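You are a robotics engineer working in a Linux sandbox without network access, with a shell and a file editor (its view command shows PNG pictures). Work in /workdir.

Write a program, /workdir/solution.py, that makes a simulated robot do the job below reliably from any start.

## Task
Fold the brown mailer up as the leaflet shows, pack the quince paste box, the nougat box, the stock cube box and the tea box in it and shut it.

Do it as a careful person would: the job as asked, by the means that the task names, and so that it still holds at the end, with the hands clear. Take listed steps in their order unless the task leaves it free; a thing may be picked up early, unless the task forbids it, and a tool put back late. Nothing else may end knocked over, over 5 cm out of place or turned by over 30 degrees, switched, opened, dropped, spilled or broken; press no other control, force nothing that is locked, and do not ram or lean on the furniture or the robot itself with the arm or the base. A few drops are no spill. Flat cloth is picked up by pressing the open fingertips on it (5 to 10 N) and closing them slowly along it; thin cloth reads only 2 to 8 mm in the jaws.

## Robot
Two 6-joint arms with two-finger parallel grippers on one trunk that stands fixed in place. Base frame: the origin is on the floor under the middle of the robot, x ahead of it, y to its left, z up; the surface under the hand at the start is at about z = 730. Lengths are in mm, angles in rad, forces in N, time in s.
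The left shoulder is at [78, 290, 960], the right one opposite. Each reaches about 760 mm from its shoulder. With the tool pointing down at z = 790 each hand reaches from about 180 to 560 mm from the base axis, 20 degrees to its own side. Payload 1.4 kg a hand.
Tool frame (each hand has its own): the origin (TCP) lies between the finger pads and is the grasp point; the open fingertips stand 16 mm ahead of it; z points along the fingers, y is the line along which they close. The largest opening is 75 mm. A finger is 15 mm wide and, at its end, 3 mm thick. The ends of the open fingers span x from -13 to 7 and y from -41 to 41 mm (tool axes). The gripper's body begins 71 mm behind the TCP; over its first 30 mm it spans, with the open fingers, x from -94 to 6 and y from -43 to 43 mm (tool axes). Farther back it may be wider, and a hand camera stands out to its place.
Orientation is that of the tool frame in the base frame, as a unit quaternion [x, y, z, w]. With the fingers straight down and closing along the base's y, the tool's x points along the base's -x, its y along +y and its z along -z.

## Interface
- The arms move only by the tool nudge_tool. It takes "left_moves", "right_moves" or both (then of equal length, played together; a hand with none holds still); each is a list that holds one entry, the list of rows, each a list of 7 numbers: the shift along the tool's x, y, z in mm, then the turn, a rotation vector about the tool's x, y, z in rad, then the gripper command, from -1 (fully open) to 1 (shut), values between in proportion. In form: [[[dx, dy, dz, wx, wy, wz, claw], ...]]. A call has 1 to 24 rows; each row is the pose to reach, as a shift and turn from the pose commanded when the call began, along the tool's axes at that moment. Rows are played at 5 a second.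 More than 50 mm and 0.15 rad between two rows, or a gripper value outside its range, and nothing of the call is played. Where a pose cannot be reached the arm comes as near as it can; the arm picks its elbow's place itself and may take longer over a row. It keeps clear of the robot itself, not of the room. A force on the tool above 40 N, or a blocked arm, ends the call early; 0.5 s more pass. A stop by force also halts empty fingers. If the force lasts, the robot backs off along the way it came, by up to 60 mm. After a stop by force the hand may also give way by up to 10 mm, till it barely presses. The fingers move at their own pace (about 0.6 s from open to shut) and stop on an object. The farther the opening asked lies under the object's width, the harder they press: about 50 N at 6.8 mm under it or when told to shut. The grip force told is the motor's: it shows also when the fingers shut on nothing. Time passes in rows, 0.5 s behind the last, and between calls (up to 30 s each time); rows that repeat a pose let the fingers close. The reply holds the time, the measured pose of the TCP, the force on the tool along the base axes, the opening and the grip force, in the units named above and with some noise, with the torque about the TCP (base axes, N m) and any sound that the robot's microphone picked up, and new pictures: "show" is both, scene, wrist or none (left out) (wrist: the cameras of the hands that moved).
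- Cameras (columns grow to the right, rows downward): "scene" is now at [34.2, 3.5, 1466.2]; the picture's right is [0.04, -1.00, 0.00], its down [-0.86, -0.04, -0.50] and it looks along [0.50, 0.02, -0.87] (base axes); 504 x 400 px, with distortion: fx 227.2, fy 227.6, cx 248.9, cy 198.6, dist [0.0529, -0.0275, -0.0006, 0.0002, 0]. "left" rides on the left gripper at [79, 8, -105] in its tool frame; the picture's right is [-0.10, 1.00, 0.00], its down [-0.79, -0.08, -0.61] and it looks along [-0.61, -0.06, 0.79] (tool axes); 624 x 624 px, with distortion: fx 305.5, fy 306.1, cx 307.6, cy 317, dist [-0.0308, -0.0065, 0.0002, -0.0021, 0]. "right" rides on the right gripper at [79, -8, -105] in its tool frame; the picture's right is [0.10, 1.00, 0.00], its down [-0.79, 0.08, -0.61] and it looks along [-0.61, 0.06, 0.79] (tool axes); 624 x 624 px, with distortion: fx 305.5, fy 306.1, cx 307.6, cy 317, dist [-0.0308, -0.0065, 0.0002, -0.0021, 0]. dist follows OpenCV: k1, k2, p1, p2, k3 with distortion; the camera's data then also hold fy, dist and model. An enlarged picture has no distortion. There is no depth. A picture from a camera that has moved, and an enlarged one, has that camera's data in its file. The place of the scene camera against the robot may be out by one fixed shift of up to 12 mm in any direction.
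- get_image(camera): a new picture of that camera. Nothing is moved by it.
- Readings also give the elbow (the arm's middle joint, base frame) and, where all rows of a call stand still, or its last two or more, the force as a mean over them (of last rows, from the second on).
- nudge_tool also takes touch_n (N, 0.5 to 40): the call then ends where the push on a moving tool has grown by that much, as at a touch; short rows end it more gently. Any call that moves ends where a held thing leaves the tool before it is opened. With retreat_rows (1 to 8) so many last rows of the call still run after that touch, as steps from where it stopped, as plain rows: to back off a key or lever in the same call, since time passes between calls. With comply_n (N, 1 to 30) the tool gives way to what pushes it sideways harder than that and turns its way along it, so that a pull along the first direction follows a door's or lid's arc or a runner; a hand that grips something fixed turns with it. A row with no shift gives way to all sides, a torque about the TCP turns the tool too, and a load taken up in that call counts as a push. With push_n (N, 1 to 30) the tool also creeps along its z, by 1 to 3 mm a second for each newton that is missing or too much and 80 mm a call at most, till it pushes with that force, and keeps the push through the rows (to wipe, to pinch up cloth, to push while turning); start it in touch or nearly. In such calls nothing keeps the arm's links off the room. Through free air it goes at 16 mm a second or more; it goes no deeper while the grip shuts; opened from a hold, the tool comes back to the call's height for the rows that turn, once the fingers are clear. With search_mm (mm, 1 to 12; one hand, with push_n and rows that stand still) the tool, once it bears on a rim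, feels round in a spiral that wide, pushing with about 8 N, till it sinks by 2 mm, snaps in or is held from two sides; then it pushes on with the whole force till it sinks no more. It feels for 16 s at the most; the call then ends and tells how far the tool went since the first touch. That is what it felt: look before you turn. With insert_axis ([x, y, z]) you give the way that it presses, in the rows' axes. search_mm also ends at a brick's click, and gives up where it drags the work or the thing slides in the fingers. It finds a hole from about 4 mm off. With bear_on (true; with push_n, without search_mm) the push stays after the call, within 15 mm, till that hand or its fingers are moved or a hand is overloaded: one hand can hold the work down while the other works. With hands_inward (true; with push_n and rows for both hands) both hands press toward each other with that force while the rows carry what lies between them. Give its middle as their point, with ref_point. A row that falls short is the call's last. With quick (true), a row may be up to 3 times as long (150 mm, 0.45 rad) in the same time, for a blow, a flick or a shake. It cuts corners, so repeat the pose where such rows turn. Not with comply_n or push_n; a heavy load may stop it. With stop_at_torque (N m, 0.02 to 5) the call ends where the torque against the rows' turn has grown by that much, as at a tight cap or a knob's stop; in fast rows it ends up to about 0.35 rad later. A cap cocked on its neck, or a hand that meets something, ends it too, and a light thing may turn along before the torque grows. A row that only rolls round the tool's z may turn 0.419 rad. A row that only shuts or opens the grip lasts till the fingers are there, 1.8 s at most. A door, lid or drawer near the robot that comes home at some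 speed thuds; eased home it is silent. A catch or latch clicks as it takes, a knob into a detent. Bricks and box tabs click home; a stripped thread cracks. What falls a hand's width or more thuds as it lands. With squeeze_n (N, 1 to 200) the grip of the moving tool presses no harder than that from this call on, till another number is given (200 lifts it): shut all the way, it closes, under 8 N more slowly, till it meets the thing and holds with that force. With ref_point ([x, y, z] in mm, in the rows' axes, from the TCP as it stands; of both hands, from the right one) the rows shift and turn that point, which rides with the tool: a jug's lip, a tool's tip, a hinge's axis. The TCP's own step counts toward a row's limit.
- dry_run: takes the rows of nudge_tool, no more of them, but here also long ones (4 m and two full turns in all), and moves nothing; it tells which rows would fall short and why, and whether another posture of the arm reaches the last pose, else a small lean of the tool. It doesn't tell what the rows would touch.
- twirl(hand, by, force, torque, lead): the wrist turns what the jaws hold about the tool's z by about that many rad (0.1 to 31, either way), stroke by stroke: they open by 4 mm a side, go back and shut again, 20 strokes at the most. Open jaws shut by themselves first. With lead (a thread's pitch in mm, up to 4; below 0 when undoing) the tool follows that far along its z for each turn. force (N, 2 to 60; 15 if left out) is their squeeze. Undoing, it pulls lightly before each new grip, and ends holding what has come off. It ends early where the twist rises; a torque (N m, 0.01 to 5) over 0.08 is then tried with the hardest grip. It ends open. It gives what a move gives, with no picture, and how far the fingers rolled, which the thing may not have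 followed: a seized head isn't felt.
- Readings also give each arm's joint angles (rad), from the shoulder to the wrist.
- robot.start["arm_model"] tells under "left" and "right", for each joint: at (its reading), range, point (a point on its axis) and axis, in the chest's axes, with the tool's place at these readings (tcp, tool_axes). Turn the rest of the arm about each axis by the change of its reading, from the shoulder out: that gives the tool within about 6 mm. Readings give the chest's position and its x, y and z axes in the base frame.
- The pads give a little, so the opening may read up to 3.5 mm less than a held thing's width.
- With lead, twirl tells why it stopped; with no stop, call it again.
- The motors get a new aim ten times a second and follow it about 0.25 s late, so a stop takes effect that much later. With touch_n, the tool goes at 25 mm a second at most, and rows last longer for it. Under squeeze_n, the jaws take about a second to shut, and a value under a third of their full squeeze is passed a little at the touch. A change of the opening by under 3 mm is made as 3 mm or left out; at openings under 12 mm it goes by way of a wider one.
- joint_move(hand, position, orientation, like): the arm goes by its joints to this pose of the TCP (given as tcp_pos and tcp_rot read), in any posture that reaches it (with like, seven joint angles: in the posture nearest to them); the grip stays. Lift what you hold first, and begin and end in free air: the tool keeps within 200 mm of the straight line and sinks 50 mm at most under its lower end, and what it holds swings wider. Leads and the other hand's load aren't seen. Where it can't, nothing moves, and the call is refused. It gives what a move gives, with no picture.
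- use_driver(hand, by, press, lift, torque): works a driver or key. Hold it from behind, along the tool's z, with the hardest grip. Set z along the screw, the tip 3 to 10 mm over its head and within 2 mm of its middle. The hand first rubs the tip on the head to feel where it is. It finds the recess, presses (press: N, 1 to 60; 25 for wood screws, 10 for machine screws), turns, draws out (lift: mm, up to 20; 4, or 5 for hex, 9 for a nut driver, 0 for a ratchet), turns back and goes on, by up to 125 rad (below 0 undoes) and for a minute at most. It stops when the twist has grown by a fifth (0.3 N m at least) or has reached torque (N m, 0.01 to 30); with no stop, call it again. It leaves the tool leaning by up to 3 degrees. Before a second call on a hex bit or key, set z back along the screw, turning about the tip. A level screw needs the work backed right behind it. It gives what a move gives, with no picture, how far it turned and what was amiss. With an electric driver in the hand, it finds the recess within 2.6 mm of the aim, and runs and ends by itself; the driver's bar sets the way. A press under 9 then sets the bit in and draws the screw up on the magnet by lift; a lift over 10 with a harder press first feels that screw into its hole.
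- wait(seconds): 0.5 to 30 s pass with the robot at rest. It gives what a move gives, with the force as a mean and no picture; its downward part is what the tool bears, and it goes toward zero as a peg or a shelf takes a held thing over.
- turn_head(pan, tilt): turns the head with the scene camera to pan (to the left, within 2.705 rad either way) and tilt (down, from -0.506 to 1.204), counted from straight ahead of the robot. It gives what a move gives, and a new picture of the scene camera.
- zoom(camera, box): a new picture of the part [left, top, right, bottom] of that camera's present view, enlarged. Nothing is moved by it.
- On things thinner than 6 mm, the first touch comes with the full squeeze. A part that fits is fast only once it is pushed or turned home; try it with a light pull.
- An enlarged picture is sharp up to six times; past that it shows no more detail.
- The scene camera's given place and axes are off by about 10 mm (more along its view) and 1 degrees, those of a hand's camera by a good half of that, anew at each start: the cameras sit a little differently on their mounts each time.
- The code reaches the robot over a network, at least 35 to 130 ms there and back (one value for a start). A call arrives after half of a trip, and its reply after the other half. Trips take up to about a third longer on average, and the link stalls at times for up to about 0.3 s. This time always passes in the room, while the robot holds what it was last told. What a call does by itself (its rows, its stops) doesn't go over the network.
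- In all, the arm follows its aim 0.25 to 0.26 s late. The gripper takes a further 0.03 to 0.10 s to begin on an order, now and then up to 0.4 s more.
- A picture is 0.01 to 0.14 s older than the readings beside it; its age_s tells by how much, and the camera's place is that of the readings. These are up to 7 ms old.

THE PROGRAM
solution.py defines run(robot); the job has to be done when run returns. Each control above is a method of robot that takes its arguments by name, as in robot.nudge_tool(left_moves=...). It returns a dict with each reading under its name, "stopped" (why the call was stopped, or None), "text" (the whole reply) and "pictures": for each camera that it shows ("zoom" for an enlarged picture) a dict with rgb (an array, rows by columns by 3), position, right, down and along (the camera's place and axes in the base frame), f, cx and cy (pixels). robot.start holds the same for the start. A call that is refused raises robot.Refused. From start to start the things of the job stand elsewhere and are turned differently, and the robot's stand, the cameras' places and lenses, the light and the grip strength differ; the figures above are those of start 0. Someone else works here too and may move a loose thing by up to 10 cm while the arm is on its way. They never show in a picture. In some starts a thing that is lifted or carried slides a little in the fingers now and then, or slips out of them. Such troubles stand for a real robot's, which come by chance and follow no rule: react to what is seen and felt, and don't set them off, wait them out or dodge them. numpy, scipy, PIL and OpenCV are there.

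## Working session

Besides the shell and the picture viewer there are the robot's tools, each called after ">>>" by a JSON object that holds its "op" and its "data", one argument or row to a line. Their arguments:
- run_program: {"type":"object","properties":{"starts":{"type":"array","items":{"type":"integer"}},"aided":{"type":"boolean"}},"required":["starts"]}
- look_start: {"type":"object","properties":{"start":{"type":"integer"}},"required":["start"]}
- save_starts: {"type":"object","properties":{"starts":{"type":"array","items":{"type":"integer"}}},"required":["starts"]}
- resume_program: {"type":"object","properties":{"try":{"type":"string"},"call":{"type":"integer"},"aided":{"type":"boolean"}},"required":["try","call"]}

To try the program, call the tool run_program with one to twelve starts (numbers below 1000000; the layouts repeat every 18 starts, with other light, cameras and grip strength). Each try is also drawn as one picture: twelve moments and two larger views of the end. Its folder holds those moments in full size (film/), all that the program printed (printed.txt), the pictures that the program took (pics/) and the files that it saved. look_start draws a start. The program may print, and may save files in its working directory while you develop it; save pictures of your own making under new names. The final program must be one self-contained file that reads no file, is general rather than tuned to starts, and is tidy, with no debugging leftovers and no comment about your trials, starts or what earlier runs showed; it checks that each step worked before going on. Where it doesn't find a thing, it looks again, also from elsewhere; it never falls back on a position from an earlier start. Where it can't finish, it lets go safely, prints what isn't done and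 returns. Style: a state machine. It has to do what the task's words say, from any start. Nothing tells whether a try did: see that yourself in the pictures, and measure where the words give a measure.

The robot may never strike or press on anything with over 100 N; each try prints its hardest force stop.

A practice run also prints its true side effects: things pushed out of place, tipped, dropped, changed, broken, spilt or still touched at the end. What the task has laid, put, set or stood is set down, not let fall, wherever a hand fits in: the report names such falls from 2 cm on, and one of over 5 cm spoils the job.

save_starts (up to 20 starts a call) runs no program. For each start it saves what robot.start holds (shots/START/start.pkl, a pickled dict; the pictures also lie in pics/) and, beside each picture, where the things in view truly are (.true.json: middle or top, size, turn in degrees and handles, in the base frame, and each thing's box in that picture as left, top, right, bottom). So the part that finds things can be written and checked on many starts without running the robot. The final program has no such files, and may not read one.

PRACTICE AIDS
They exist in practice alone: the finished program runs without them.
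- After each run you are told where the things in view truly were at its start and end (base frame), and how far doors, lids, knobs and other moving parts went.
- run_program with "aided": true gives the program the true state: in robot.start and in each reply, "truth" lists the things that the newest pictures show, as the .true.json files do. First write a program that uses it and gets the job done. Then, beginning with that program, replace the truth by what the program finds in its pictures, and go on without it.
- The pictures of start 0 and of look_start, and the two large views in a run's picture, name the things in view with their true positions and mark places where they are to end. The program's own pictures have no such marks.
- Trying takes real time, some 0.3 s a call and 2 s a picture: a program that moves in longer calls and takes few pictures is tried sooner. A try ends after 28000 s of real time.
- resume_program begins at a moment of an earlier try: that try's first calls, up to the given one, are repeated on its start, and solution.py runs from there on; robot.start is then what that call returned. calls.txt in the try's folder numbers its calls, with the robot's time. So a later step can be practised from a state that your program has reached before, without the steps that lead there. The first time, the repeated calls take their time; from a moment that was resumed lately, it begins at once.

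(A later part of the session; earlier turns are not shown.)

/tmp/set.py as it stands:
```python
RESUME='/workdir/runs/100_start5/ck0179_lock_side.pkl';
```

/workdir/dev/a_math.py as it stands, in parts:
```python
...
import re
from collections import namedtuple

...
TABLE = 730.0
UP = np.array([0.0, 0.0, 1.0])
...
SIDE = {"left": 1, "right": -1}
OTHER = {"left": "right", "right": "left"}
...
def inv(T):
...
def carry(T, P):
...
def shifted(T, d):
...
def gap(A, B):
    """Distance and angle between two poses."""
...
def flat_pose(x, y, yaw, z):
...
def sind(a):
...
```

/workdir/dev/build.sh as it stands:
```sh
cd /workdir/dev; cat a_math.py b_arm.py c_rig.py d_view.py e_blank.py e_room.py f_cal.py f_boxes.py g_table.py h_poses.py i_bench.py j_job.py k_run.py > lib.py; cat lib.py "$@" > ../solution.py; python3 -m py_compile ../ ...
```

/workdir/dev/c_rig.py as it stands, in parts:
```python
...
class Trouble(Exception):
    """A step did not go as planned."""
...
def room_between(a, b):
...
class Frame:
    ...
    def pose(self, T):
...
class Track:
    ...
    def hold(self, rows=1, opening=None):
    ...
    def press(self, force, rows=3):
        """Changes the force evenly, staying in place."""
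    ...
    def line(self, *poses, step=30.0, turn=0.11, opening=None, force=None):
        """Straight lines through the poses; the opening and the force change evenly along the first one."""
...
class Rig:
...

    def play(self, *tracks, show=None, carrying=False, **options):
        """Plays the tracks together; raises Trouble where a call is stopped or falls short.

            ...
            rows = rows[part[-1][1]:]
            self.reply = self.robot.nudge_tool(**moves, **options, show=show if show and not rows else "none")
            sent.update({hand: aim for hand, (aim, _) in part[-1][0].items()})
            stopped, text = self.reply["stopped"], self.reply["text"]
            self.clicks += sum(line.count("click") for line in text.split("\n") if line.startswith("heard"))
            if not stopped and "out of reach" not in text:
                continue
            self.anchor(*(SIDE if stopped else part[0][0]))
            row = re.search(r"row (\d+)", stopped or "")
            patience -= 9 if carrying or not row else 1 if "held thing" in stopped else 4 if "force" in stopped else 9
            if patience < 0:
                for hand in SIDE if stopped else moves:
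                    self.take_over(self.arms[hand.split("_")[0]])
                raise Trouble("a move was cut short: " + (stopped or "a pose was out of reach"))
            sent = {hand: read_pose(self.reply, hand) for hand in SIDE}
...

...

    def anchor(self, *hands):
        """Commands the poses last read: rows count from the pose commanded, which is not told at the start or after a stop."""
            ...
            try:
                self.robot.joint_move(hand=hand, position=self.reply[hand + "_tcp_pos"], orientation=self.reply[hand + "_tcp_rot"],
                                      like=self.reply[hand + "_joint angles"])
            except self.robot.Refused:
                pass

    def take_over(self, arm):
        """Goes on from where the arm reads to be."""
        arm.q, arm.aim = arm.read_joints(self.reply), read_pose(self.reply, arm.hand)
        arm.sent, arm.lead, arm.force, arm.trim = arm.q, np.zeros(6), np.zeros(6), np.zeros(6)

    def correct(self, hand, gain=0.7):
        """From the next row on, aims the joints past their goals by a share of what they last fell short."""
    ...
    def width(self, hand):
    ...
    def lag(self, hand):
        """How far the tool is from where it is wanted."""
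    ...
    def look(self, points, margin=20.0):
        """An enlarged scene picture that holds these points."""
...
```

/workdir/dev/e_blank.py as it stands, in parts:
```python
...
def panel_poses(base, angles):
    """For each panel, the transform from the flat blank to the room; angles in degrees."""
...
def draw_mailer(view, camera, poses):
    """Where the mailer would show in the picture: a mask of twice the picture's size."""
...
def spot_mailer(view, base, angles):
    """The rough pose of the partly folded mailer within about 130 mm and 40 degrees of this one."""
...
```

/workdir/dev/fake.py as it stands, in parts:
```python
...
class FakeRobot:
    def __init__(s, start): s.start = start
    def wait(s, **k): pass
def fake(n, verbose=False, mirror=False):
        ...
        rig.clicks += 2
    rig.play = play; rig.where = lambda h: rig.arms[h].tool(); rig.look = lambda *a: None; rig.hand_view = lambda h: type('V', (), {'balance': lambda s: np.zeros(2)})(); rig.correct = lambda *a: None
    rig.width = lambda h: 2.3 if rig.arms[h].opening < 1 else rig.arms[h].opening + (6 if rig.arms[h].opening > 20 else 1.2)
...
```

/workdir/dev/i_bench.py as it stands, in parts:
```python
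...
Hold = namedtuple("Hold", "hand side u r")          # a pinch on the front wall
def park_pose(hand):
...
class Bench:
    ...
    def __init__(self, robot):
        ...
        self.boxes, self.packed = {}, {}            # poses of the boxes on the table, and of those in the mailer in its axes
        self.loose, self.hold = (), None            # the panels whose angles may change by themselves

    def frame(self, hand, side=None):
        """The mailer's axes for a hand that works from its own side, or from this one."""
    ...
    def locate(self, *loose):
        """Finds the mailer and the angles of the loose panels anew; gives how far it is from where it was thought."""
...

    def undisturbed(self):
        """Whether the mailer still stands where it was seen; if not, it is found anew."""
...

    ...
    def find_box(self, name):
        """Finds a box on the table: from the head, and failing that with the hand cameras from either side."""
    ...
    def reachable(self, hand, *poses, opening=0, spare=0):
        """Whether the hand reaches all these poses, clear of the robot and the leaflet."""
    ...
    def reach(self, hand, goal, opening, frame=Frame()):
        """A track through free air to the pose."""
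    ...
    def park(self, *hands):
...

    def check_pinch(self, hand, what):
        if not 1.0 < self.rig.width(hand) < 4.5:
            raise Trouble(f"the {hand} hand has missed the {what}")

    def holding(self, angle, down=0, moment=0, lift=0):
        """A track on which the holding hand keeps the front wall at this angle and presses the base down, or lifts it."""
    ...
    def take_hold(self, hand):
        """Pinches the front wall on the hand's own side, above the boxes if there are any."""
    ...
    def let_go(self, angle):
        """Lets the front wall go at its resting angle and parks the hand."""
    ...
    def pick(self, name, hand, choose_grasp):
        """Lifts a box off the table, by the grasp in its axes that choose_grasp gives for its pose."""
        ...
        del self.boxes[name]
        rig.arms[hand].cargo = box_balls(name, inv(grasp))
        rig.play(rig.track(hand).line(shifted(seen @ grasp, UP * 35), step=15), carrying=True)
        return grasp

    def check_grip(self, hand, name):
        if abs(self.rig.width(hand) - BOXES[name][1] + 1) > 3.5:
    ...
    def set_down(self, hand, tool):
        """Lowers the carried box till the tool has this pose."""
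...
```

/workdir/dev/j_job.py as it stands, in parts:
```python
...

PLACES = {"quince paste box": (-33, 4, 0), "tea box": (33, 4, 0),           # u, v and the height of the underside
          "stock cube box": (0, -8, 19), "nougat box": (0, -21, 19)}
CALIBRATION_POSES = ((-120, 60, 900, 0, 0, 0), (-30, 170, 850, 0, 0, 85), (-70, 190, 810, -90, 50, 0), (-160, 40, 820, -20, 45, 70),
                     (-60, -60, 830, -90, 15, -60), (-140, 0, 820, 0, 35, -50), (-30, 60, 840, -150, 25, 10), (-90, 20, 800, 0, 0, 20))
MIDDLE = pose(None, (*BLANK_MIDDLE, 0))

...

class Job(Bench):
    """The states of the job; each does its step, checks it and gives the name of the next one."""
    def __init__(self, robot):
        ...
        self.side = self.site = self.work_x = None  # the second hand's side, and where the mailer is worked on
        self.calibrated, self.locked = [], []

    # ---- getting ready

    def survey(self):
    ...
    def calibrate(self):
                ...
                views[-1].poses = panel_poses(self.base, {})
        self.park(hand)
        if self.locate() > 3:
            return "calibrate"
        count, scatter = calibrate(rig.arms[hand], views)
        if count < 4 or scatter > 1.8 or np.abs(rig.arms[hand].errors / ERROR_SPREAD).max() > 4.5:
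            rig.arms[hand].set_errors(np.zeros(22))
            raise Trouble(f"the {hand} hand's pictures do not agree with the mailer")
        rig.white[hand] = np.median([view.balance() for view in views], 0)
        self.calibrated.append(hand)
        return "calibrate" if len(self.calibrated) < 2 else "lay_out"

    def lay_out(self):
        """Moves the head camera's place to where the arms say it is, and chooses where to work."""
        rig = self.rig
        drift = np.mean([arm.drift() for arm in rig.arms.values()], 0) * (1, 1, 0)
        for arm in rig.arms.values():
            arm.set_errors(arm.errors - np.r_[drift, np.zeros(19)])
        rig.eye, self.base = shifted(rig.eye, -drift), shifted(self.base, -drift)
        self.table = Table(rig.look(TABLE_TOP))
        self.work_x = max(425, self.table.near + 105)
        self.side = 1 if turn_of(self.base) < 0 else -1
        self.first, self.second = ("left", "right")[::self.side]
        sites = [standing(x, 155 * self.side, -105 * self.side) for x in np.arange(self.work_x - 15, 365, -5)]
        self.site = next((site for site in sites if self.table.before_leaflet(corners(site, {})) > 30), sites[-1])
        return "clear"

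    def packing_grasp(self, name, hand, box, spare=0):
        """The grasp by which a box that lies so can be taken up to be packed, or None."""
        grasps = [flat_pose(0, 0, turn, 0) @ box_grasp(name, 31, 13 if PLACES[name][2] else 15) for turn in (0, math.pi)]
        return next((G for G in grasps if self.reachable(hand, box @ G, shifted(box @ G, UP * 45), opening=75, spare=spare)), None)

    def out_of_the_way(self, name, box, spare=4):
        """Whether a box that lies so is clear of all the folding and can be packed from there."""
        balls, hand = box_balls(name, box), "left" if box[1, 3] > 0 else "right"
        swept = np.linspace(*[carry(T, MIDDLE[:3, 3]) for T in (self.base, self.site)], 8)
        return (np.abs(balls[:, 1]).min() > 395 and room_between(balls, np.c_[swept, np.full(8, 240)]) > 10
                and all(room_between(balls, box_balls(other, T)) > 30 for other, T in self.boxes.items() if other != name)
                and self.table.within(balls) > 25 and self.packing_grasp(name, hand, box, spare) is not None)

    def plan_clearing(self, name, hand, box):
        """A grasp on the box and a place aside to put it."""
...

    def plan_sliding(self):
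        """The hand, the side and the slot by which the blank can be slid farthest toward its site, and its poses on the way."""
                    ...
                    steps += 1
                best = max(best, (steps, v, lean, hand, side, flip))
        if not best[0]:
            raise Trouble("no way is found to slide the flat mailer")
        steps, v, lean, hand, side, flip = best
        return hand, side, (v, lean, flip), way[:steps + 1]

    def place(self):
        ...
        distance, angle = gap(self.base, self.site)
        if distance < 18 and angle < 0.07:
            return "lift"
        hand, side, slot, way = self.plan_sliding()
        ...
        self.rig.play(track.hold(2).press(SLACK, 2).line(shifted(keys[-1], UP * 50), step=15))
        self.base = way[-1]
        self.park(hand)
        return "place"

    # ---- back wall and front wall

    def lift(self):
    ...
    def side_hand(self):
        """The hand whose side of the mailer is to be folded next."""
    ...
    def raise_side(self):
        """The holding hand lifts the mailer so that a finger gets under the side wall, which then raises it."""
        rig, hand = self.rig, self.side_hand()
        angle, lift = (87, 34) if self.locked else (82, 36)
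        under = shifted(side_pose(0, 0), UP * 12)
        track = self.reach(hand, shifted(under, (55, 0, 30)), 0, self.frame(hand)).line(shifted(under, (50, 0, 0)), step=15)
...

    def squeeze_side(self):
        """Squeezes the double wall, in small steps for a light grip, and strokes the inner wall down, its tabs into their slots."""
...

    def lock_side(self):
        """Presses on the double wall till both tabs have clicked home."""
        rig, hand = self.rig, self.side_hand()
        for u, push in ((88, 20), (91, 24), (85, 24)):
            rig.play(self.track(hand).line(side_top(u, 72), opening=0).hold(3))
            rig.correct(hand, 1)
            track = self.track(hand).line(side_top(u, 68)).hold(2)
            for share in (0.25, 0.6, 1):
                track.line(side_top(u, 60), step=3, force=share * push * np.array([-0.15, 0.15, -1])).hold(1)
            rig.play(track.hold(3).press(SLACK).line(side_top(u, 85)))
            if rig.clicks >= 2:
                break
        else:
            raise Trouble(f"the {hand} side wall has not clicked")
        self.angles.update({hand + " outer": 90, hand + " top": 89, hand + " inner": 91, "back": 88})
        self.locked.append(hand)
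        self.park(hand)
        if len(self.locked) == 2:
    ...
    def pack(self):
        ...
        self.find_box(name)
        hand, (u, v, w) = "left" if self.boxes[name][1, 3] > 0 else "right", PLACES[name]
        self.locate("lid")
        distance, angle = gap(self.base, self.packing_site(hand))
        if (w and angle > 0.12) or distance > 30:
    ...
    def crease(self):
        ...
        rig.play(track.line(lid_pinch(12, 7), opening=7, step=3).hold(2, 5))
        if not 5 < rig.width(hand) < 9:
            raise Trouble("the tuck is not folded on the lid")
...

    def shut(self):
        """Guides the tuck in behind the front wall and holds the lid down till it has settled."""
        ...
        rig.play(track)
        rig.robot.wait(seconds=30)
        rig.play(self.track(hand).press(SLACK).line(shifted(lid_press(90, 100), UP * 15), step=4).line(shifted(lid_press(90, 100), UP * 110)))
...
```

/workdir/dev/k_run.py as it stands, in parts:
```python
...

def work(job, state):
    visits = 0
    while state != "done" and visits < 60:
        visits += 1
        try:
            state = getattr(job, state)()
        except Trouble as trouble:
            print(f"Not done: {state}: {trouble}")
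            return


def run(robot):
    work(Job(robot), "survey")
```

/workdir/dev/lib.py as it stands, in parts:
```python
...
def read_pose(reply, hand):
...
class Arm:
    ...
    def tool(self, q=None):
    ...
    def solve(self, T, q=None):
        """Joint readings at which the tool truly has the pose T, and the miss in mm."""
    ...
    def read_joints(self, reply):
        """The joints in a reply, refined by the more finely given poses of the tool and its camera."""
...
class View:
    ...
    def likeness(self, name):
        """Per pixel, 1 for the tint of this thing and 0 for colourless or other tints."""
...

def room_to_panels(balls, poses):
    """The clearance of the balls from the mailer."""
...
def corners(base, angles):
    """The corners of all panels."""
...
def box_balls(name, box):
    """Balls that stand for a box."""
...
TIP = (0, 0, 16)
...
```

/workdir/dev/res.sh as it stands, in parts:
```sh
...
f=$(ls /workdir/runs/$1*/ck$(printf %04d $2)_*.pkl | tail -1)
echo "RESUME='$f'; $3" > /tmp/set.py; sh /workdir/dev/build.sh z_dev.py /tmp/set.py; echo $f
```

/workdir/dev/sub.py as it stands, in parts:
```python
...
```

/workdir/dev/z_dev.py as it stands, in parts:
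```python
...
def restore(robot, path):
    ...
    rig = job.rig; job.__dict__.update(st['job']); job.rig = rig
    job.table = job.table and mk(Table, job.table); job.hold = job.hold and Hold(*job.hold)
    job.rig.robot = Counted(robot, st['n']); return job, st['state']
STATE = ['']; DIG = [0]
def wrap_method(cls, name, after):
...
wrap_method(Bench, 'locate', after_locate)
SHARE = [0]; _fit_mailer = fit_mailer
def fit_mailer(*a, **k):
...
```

View /tmp/m.png

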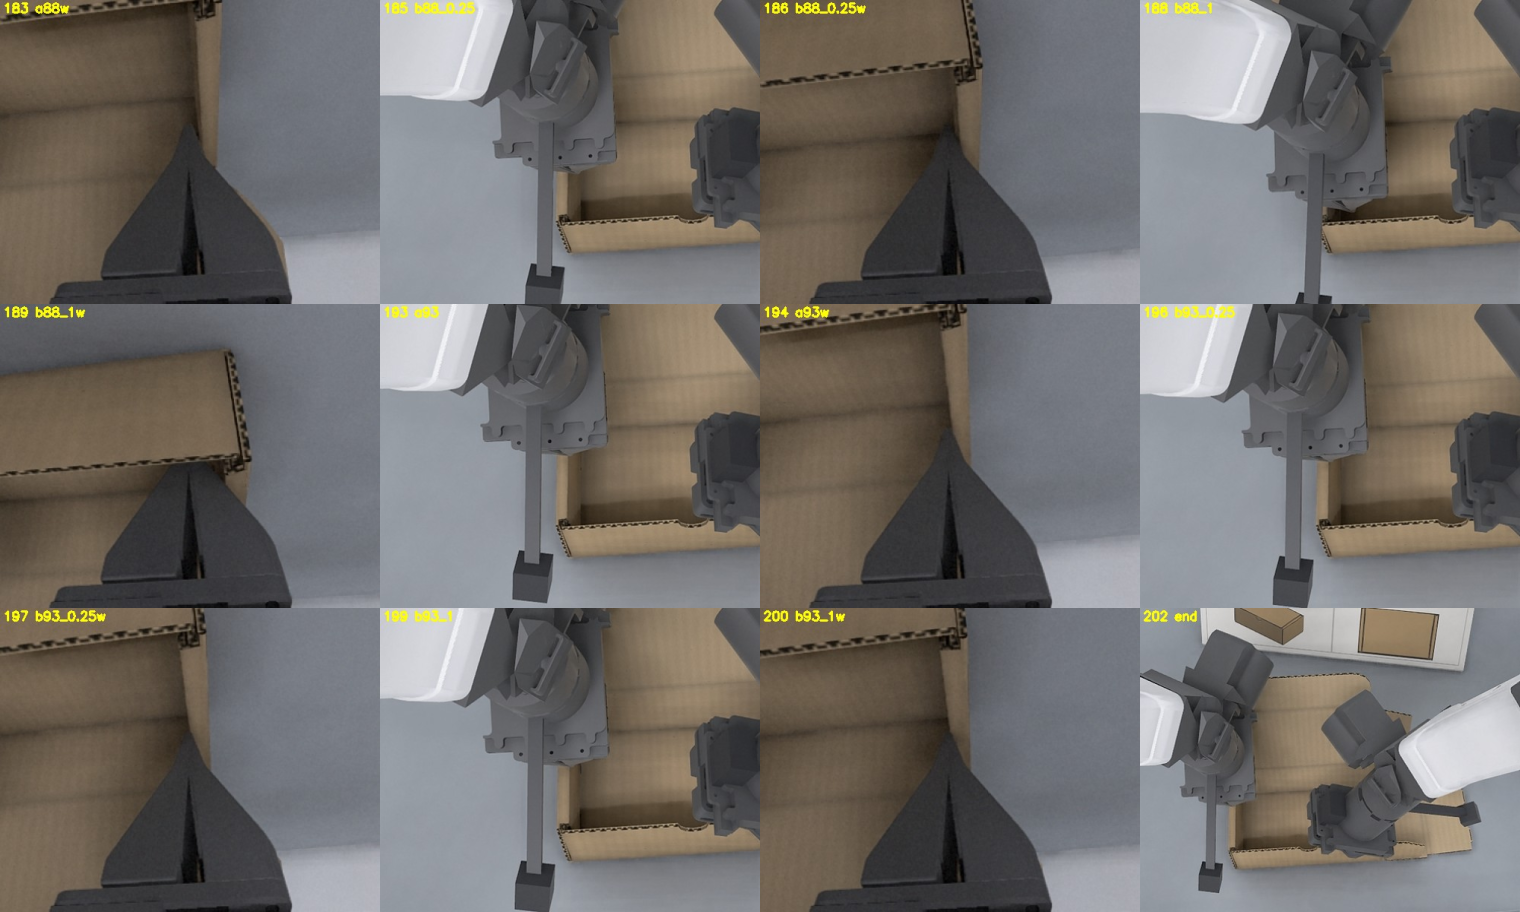

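```bash
cd /workdir/dev; cp -r /workdir/dev /tmp/dev_backup_1; cat > s.py <<'E'
from sub import sub
# ---- rig
sub('c_rig.py', '''            self.reply = self.robot.nudge_tool(**moves, **options, show=show if show and not rows else "none")
''', '''            self.reply = self.listen(self.robot.nudge_tool(**moves, show=show if show and not rows else "none"))
''')
sub('c_rig.py', '''            self.clicks += sum(line.count("click") for line in text.split("\\n") if line.startswith("heard"))
''', '')
sub('c_rig.py', "carrying=False, **options):", "carrying=False):")
sub('c_rig.py', '''                self.robot.joint_move(hand=hand, position=self.reply[hand + "_tcp_pos"], orientation=self.reply[hand + "_tcp_rot"],
                                      like=self.reply[hand + "_joint angles"])
''', '''                self.listen(self.robot.joint_move(hand=hand, position=self.reply[hand + "_tcp_pos"],
                                                  orientation=self.reply[hand + "_tcp_rot"], like=self.reply[hand + "_joint angles"]))
''')
sub('c_rig.py', '''    def anchor(self, *hands):''', '''    def listen(self, reply):
        self.clicks += sum(line.count("click") for line in reply["text"].split("\\n") if line.startswith("heard"))
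        return reply

    def rest(self, seconds):
        self.reply = self.listen(self.robot.wait(seconds=seconds))

    def anchor(self, *hands):''')
sub('c_rig.py', '''            self.anchor(*(SIDE if stopped else part[0][0]))
''', '''            self.anchor(*SIDE)
''')
sub('c_rig.py', '''                for hand in SIDE if stopped else moves:
                    self.take_over(self.arms[hand.split("_")[0]])
''', '''                self.take_over()
''')
sub('c_rig.py', '''    def take_over(self, arm):
        """Goes on from where the arm reads to be."""
        arm.q, arm.aim = arm.read_joints(self.reply), read_pose(self.reply, arm.hand)
        arm.sent, arm.lead, arm.force, arm.trim = arm.q, np.zeros(6), np.zeros(6), np.zeros(6)
''', '''    def take_over(self):
        """Goes on from where the arms read to be."""
        for arm in self.arms.values():
            arm.q, arm.aim = arm.read_joints(self.reply), read_pose(self.reply, arm.hand)
            arm.sent, arm.lead, arm.force, arm.trim = arm.q, np.zeros(6), np.zeros(6), np.zeros(6)
''')
sub('j_job.py', "rig.robot.wait(seconds=30)", "rig.rest(30)")

# ---- vision
sub('e_blank.py', '''def room_to_panels(''', '''def agreement(view, base, angles):
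    """How well the mailer in this shape covers the card in the picture, from 0 to 1."""
    mask, card = draw_mailer(view, view.camera, panel_poses(base, angles))[::2, ::2], view.likeness("card")
    return 2 * (mask * card).sum() / (mask.sum() + card.sum() + 1)


def room_to_panels(''')

# ---- bench
sub('i_bench.py', '''        self.loose, self.hold = (), None            # the panels whose angles may change by themselves
''', '''        self.loose, self.hold = (), None            # the panels whose angles may change by themselves
        self.taken_at = None                        # the pose of the tool where it last took up a box
''')
sub('i_bench.py', '''    def undisturbed(self):''', '''    def recognise(self, shapes, *loose):
        """Finds the mailer in that one of the shapes (changes to its angles) which agrees best with the picture."""
        shapes = [{**self.angles, **shape} for shape in shapes]
        view = self.rig.look(np.concatenate([corners(self.base, shape) for shape in shapes]), 100)
        fits = [fit_mailer(view, base, shape, loose) for shape in shapes for base in (self.base, spot_mailer(view, self.base, shape))]
        self.base, self.angles, _ = max(fits, key=lambda fit: agreement(view, *fit[:2]) + 0.2 * fit[2])
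        self.locate(*loose)

    def undisturbed(self):''')
sub('i_bench.py', '''    def check_pinch(self, hand, what):
        if not 1.0 < self.rig.width(hand) < 4.5:
''', '''    def free(self, hand):
        """Takes a hand out of whatever it was doing and parks it; a box that it still holds goes back to where it lay."""
        rig, arm = self.rig, self.rig.arms[hand]
        if len(arm.cargo) and rig.width(hand) > arm.opening + 3:
            rig.play(self.reach(hand, shifted(self.taken_at, UP * 35), arm.opening), carrying=True)
            self.set_down(hand, self.taken_at)
        arm.cargo = np.zeros((0, 4))
        if self.hold and self.hold.hand == hand:
            self.hold = None
        if gap(arm.tool(), park_pose(hand))[0] > 40:
            track = rig.track(hand).hold(3, min(75, rig.width(hand) + 16) if rig.width(hand) > 1 else 0)
            backs = [shifted(arm.tool(), UP * up - arm.tool()[:3, 2] * back) for up, back in ((15, 60), (15, 30), (40, 0))]
            for back in [back for back in backs if self.reachable(hand, back)][:1]:
                track.line(back, step=12)
            rig.play(track)
        self.park(hand)

    def pinches(self, hand):
        return 1.0 < self.rig.width(hand) < 4.5

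    def check_pinch(self, hand, what):
        if not self.pinches(hand):
''')
sub('i_bench.py', '''        rig.arms[hand].cargo = box_balls(name, inv(grasp))
''', '''        rig.arms[hand].cargo, self.taken_at = box_balls(name, inv(grasp)), seen @ grasp
''')
sub('i_bench.py', '''    def check_grip(self''', '''    def drag(self, name, hand, goal):
        """Draws a box some way toward a point, with the shut fingertips on its top."""
        top = carry(self.boxes[name], (0, 0, BOXES[name][2] / 2))
        way = np.r_[goal[:2] - top[:2], 0]
        way *= min(1, 80 / np.linalg.norm(way))
        outward = top - self.rig.arms[hand].points[0]
        starts = [touching(tilted(math.degrees(math.atan2(outward[1], outward[0])), tilt), TIP, top + UP * 5 * abs(sind(tilt)))
                  for tilt in (0, 25, -25, 45, -45, 58)]
        start = next((T for T in starts if self.reachable(hand, *[shifted(T, d + UP * h) for d in (0, way) for h in (0, 35)])), None)
        if start is None:
            raise Trouble(f"the {name} is out of reach")
        track = self.reach(hand, shifted(start, UP * 35), 0).line(shifted(start, UP * 8), step=10).line(start, step=3).press(-5 * UP)
        self.rig.play(track.line(shifted(start, way), step=6).hold(2).press(SLACK).line(shifted(start, way + UP * 35)))
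        self.boxes[name] = shifted(self.boxes[name], way)
        self.park(hand)

    def check_grip(self''')

# ---- job
src = open('j_job.py').read()
a, b = src.index('    def plan_clearing('), src.index('    def plan_sliding(')
src = src[:a] + '''    def places_aside(self, name, hand):
        places = (flat_pose(x, y * SIDE[hand], 0, TABLE + BOXES[name][2] / 2) for y in (435, 420, 465, 495) for x in range(320, 570, 15))
        return (place for place in places if self.out_of_the_way(name, place, 10))

    def plan_clearing(self, name, hand, box):
        """A grasp on the box and a place aside to put it, or None."""
        arm, others = self.rig.arms[hand], [box_balls(other, T) for other, T in self.boxes.items() if other != name]

        def possible(T):
            return self.reachable(hand, T, shifted(T, UP * 45), opening=75)

        def clear_of_others(T):
            balls = arm.balls(arm.solve(T)[0], BOXES[name][1] + 20)
            return all(room_between(balls, other) > -3 for other in others)

        turns = [flat_pose(0, 0, turn, 0) for turn in (0, math.pi)]
        grasps = [turn @ box_grasp(name, tilt) for tilt in (0, 15, -15, 30, -30, 42, -42, 52) for turn in turns]
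        grasps = [grasp for grasp in grasps if possible(box @ grasp) and clear_of_others(box @ grasp)]
        return next(((grasp, place @ turn) for place in self.places_aside(name, hand) if grasps for grasp in grasps for turn in turns
                     if possible(place @ turn @ grasp)), None)

    def put_aside(self, name):
        """Moves a box out of the way, or, if it cannot be taken up where it lies, toward there."""
        rig, hand, plan = self.rig, hand_for(self.boxes[name]), []
        if not self.plan_clearing(name, hand, self.boxes[name]):
            place = next(self.places_aside(name, hand), pose(None, (420, 420 * SIDE[hand], 0)))
            self.drag(name, hand, place[:3, 3])
            return

        def choose_grasp(box):
            plan[:] = self.plan_clearing(name, hand, box) or ()
            if not plan:
                raise Trouble(f"no grasp is found on the {name}")
            return plan[0]

        self.pick(name, hand, choose_grasp)
        grasp, place = plan
        rig.play(self.reach(hand, shifted(place @ grasp, UP * 35), rig.arms[hand].opening), carrying=True)
        self.set_down(hand, place @ grasp)
        rig.play(rig.track(hand).hold(3, min(75, BOXES[name][1] + 24)).line(shifted(place @ grasp, UP * 45)))
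        self.boxes[name] = place
        self.park(hand)

    def clear(self):
        for name in BOXES:
            self.find_box(name)
        astray = {name: box for name, box in self.boxes.items() if not self.out_of_the_way(name, box)}
        if not astray:
            return "place"
        self.put_aside(next((name for name, box in astray.items() if self.plan_clearing(name, hand_for(box), box)), min(astray)))
        return "clear"

''' + src[b:]
a, b = src.index('    def lock_side('), src.index('        self.angles.update({hand + " outer": 90, hand + " top": 89')
src = src[:a] + '''    def lock_side(self):
        """Presses on the double wall, each time nearer to its inner edge, till the fingertips pass inside it."""
        rig, hand, way, presses = self.rig, self.side_hand(), np.array([-0.1, 0.15, -1]), 0
        for u in range(96, 80, -3):
            rig.play(self.track(hand).line(side_top(u, 72), opening=0).hold(3))
            rig.correct(hand, 0.8)
            rig.play(self.track(hand).line(side_top(u, 68)).hold(2).line(side_top(u, 60), step=3, force=6 * way).hold(2))
            track, on_wall = self.track(hand), rig.lag(hand)[2] > -7
            if on_wall:
                track.press(14 * way, 2).hold(1).press(22 * way, 2).hold(3)
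            rig.play(track.press(SLACK).line(side_top(u, 80)))
            presses += on_wall
            if presses and not on_wall:
                break
        if rig.clicks < 2 and not (presses > 1 and self.failures["lock_side"]):
            raise Trouble(f"the {hand} side wall has not clicked")
''' + src[b:]
open('j_job.py', 'w').write(src)
sub('j_job.py', '''class Job(Bench):''', '''def hand_for(box):
    return "left" if box[1, 3] > 0 else "right"


class Job(Bench):''')
sub('j_job.py', '''        balls, hand = box_balls(name, box), "left" if box[1, 3] > 0 else "right"
''', '''        balls, hand = box_balls(name, box), hand_for(box)
''')
sub('j_job.py', '''        self.calibrated, self.locked = [], []
''', '''        self.calibrated, self.locked = [], []
        self.missed = Counter()                     # the ways of sliding the blank that did not work
        self.failures, self.failed = Counter(), None
''')
sub('a_math.py', "import namedtuple", "import Counter, namedtuple")
sub('j_job.py', '''                best = max(best, (steps, v, lean, hand, side, flip))
        if not best[0]:
            raise Trouble("no way is found to slide the flat mailer")
        steps, v, lean, hand, side, flip = best
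''', '''                best = max(best, (steps / 2 ** self.missed[hand, side, (v, lean, flip)], steps, v, lean, hand, side, flip))
        if not best[0]:
            raise Trouble("no way is found to slide the flat mailer")
        _, steps, v, lean, hand, side, flip = best
''')
sub('j_job.py', '''        if distance < 18 and angle < 0.07:
''', '''        if max(distance / 18, angle / 0.07) < 1 + self.missed.total() / 5:
''')
sub('j_job.py', '''        self.base = way[-1]
        self.park(hand)
''', '''        self.base = way[-1]
        self.park(hand)
        self.locate()
        if gap(self.base @ MIDDLE, way[-1] @ MIDDLE)[0] > 0.6 * gap(way[0] @ MIDDLE, way[-1] @ MIDDLE)[0] + 5:
            self.missed[hand, side, slot] += 1
''')
sub('j_job.py', '''        rig, hand = self.rig, self.side_hand()
        rig.clicks = 0
''', '''        rig, hand = self.rig, self.side_hand()
''')
sub('j_job.py', '''        angle, lift = (87, 34) if self.locked else (82, 36)
''', '''        rig.clicks, (angle, lift) = 0, (87, 34) if self.locked else (82, 36)
''')
sub('j_job.py', '''        hand, (u, v, w) = "left" if self.boxes[name][1, 3] > 0 else "right", PLACES[name]
        self.locate("lid")
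''', '''        hand, (u, v, w) = hand_for(self.boxes[name]), PLACES[name]
        self.locate("lid")
        if self.packing_grasp(name, hand, self.boxes[name], 2) is None:
            self.put_aside(name)
            return "pack"
''')
sub('j_job.py', "if not 5 < rig.width(hand) < 9:", "if not 4 < rig.width(hand) < 9:")
sub('j_job.py', '''        self.park(hand)
        return "done"
''', '''        self.park(hand)
        self.recognise([{"lid": lid} for lid in (35, 55, 90)])
        if self.angles["lid"] < 80:
            raise Trouble("the lid does not stay shut")
        return "done"

    # ---- after a step has failed

    def stop_work(self, keep_hold=False):
        """Takes the force off both hands and frees them, the one that holds the front wall last."""
        rig = self.rig
        rig.rest(0.5)
        rig.anchor(*SIDE)
        rig.take_over()
        holder = self.hold.hand if self.hold else self.first or "left"
        self.free(OTHER[holder])
        if not (keep_hold and self.hold and self.pinches(holder)):
            self.free(holder)

    def recover(self):
        """Frees the hands, sees what shape the mailer has and gives the state to go on from."""
        stage = STATES.index(self.failed)
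        self.stop_work(keep_hold=STATES.index("prop") <= stage <= STATES.index("lock_side"))
        if stage <= STATES.index("place"):
            if self.failed != "survey":
                self.locate()
            return self.failed
        if stage <= STATES.index("prop"):
            return self.recover_walls()
        if stage <= STATES.index("lock_side"):
            return self.recover_side()
        if stage <= STATES.index("wings"):
            self.locate("lid")
            return self.failed
        return self.recover_lid()

    def recover_walls(self):
        if self.hold:
            self.locate("back", "lid")
            return "prop"
        leg = self.second + " back ear"
        lying = [{"base": base, "back": 0, "front": front, leg: 0} for base, front in ((0, 0), (20, 0), (45, 0), (65, 0), (65, 62))]
        upright = [{"base": -3, "back": 66, "front": front, leg: ear} for front, ear in ((0, 0), (62, 0), (62, -70))]
        self.recognise(lying + upright, "base", "back")
        if self.angles["back"] < 30:
            self.angles["back"] = 0
            if self.angles["base"] > 12:
                return "lift"
            self.angles = {}
            return "clear"
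        if self.angles[leg]:
            return "ears"
        self.take_hold(self.first)
        return "prop"

    def recover_side(self):
        if len(self.locked) == 2:
            if self.hold:
                self.let_go(87)
            self.locate("back", "lid")
            return "pack"
        hand = self.side_hand()
        names = [hand + name for name in (" outer", " top", " inner")]
        self.recognise([dict(zip(names, shape)) for shape in SIDE_SHAPES], names[0], "back", "lid")
        if self.angles[names[0]] < 15:
            if self.hold:
                self.let_go(87 if self.locked else 62)
            return "ears"
        if not self.hold:
            self.take_hold(OTHER[hand])
        self.rig.play(self.holding(88, 13, 200).hold(1))
        self.locate(names[0], "back", "lid")
        return "catch_side"

    def recover_lid(self):
        self.recognise([{"lid": lid, "tuck": tuck} for lid, tuck in LID_SHAPES], "lid")
        return "tuck" if self.angles["tuck"] < 30 else "crease" if self.angles["lid"] < 20 else "catch_lid"
''')
sub('j_job.py', '''MIDDLE = pose(''', '''SIDE_SHAPES = ((0, 0, 0), (8, 41, 0), (50, 3, 3), (52, 46, 66), (90, 85, 95))      # outer wall, top and inner wall, left alone
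LID_SHAPES = ((0, 0), (0, 43), (5, 92), (32, 95), (50, 95), (90, 100))             # lid and tuck
MIDDLE = pose(''')
sub('j_job.py', '''

PLACES = {''', '''

STATES = ("survey", "calibrate", "lay_out", "clear", "place", "lift", "walls", "prop", "ears", "raise_side", "roll_side", "catch_side",
          "squeeze_side", "lock_side", "pack", "wings", "tuck", "crease", "catch_lid", "shut", "recover")
PLACES = {''')
sub('j_job.py', '''    def squeeze_side(self):''', '''    def catch_side(self):
        raise Trouble("todo")

    def squeeze_side(self):''')
sub('j_job.py', '''    def shut(self):''', '''    def catch_lid(self):
        raise Trouble("todo")

    def shut(self):''')
open('k_run.py', 'w').write('''

def work(job, state):
    visits = Counter()
    while state != "done":
        visits[state] += 1
        try:
            if visits[state] > 20:
                raise Trouble("the step does not come to an end")
            state = getattr(job, state)()
        except (Trouble, job.rig.robot.Refused, ValueError) as trouble:
            print(f"{state}: {trouble}")
            job.failures[state] += 1
            job.failed = job.failed if state == "recover" else state
            if job.failures[state] > 4:
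                return give_up(job)
            state = "recover"
    print("The mailer is folded, packed and shut.")


def give_up(job):
    for _ in range(2):
        try:
            job.stop_work()
            break
        except (Trouble, job.rig.robot.Refused, ValueError) as trouble:
            print(f"letting go: {trouble}")
    print(f"Not done: the step '{job.failed}' and those after it.")


def run(robot):
    work(Job(robot), "survey")
''')
sub('z_dev.py', "    job.table = job.table and mk(Table, job.table); job.hold = job.hold and Hold(*job.hold)\n", "    job.table = job.table and mk(Table, job.table); job.hold = job.hold and Hold(*job.hold)\n    for k, v in dict(failures=Counter(), missed=Counter(), failed=None, taken_at=None).items(): job.__dict__.setdefault(k, v)\n")
sub('z_dev.py', "SHARE = [0];", "_agreement = agreement\ndef agreement(view, base, angles):\n    r = _agreement(view, base, angles); note(f'      agree {r:.3f}', base[:2, 3], ' '.join(f'{abbr(n)}={a:.0f}' for n, a in angles.items() if 'ear' not in n and 'wing' not in n)); return r\nSHARE = [0];")
sub('fake.py', "    def wait(s, **k): pass", "    def wait(s, **k): return dict(text='')\n    def joint_move(s, **k): return dict(text='')\n    Refused = KeyError")
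sub('fake.py', "rig.correct = lambda *a: None", "rig.correct = lambda *a: None; rig.rest = lambda *a: None; rig.lag = lambda h: np.zeros(3); job.recognise = lambda *a: None")
E
python3 s.py; sh build.sh; python3 -c "import sys; print(sys.version)"; for n in 9 13 16 12; do OMP_NUM_THREADS=1 python3 fake.py $n & done; wait
```

```text
3.13.15 (main, Aug  5 2026, 12:25:43) [GCC 15.3.0]Traceback (most recent call last):
  File "/workdir/dev/s.py", line 42, in <module>
    sub('e_blank.py', '''def room_to_panels(''', '''def agreement(view, base, angles):
    ~~~^^^^^^^^^^^^^^^^^^^^^^^^^^^^^^^^^^^^^^^^^^^^^^^^^^^^^^^^^^^^^^^^^^^^^^^^^^^^^^^
        """How well the mailer in this shape covers the card in the picture, from 0 to 1."""
        ^^^^^^^^^^^^^^^^^^^^^^^^^^^^^^^^^^^^^^^^^^^^^^^^^^^^^^^^^^^^^^^^^^^^^^^^^^^^^^^^^^^^
    ...<3 lines>...
    
    
    def room_to_panels(''')
    ^^^^^^^^^^^^^^^^^^^^^^^
  File "/workdir/dev/sub.py", line 2, in sub
    s=open(f).read(); assert a in s,(f,a); open(f,'w').write(s.replace(a,b) if n==0 else s.replace(a,b,n))
                             ^^^^^^
AssertionError: ('e_blank.py', 'def room_to_panels(')
Traceback (most recent call last):
  File "/workdir/dev/lib.py", line 434, in anchor
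    self.listen(self.robot.joint_move(hand=hand, position=self.reply[hand + "_tcp_pos"],
                ^^^^^^^^^^^^^^^^^^^^^
AttributeError: 'FakeRobot' object has no attribute 'joint_move'

During handling of the above exception, another exception occurred:

Traceback (most recent call last):
  File "/workdir/dev/fake.py", line 63, in <module>
    for n in sys.argv[1:]: fake(int(n.strip('v')), 'v' in n)
                           ~~~~^^^^^^^^^^^^^^^^^^^^^^^^^^^^^
  File "/workdir/dev/fake.py", line 56, in fake
    try: state = getattr(job, state)()
                 ~~~~~~~~~~~~~~~~~~~^^
  File "/workdir/dev/lib.py", line 1401, in survey
    rig.anchor(*SIDE)
    ~~~~~~~~~~^^^^^^^
  File "/workdir/dev/lib.py", line 436, in anchor
    except self.robot.Refused:
           ^^^^^^^^^^^^^^^^^^
AttributeError: 'FakeRobot' object has no attribute 'Refused'
Traceback (most recent call last):
  File "/workdir/dev/lib.py", line 434, in anchor
    self.listen(self.robot.joint_move(hand=hand, position=self.reply[hand + "_tcp_pos"],
                ^^^^^^^^^^^^^^^^^^^^^
AttributeError: 'FakeRobot' object has no attribute 'joint_move'

During handling of the above exception, another exception occurred:

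Traceback (most recent call last):
  File "/workdir/dev/fake.py", line 63, in <module>
    for n in sys.argv[1:]: fake(int(n.strip('v')), 'v' in n)
                           ~~~~^^^^^^^^^^^^^^^^^^^^^^^^^^^^^
  File "/workdir/dev/fake.py", line 56, in fake
    try: state = getattr(job, state)()
                 ~~~~~~~~~~~~~~~~~~~^^
  File "/workdir/dev/lib.py", line 1401, in survey
    rig.anchor(*SIDE)
    ~~~~~~~~~~^^^^^^^
  File "/workdir/dev/lib.py", line 436, in anchor
    except self.robot.Refused:
           ^^^^^^^^^^^^^^^^^^
AttributeError: 'FakeRobot' object has no attribute 'Refused'
Traceback (most recent call last):
  File "/workdir/dev/lib.py", line 434, in anchor
    self.listen(self.robot.joint_move(hand=hand, position=self.reply[hand + "_tcp_pos"],
                ^^^^^^^^^^^^^^^^^^^^^
AttributeError: 'FakeRobot' object has no attribute 'joint_move'

During handling of the above exception, another exception occurred:

Traceback (most recent call last):
  File "/workdir/dev/fake.py", line 63, in <module>
    for n in sys.argv[1:]: fake(int(n.strip('v')), 'v' in n)
                           ~~~~^^^^^^^^^^^^^^^^^^^^^^^^^^^^^
  File "/workdir/dev/fake.py", line 56, in fake
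    try: state = getattr(job, state)()
                 ~~~~~~~~~~~~~~~~~~~^^
  File "/workdir/dev/lib.py", line 1401, in survey
    rig.anchor(*SIDE)
    ~~~~~~~~~~^^^^^^^
  File "/workdir/dev/lib.py", line 436, in anchor
    except self.robot.Refused:
           ^^^^^^^^^^^^^^^^^^
AttributeError: 'FakeRobot' object has no attribute 'Refused'
Traceback (most recent call last):
  File "/workdir/dev/lib.py", line 434, in anchor
    self.listen(self.robot.joint_move(hand=hand, position=self.reply[hand + "_tcp_pos"],
                ^^^^^^^^^^^^^^^^^^^^^
AttributeError: 'FakeRobot' object has no attribute 'joint_move'

During handling of the above exception, another exception occurred:

Traceback (most recent call last):
  File "/workdir/dev/fake.py", line 63, in <module>
    for n in sys.argv[1:]: fake(int(n.strip('v')), 'v' in n)
                           ~~~~^^^^^^^^^^^^^^^^^^^^^^^^^^^^^
  File "/workdir/dev/fake.py", line 56, in fake
    try: state = getattr(job, state)()
                 ~~~~~~~~~~~~~~~~~~~^^
  File "/workdir/dev/lib.py", line 1401, in survey
    rig.anchor(*SIDE)
    ~~~~~~~~~~^^^^^^^
  File "/workdir/dev/lib.py", line 436, in anchor
    except self.robot.Refused:
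           ^^^^^^^^^^^^^^^^^^
AttributeError: 'FakeRobot' object has no attribute 'Refused'
```

```bash
cd /workdir/dev; python3 - <<'E'
s=open('s.py').read()
a,b=s.index('# ---- rig'),s.index('# ---- vision')
s=s[:a]+s[b:]
s=s.replace("sub('e_blank.py', '''def room_to_panels(","sub('e_room.py', '''def room_to_panels(")
open('s.py','w').write(s)
E
python3 s.py && sh build.sh && for n in 9 13 16 12; do OMP_NUM_THREADS=1 python3 fake.py $n 2>&1 | tail -3 & done; wait
```

```text
12 m -1 near 284 foot 749 site 410 {'clear': 4, 'place': 2} rows 2589 38s  | tuck1:elbow=62
13 m 1 near 215 foot 445 site 410 {'clear': 5, 'place': 2} rows 2638 40s  | clear4:leaf=8; walls1:leaf=6; pack3:leaf=10; tuck1:elbow=62
16 m 1 near 215 foot 531 site 410 {'clear': 5, 'place': 2} rows 2666 41s  | tuck1:elbow=62
9 m 1 near 235 foot 694 site 410 {'clear': 6, 'place': 2} rows 2701 43s  | tuck1:elbow=62
```

```bash
cd /workdir/dev; echo "WATCH=()" > /tmp/set.py; sh build.sh z_dev.py /tmp/set.py
```

```text
(no output)
```

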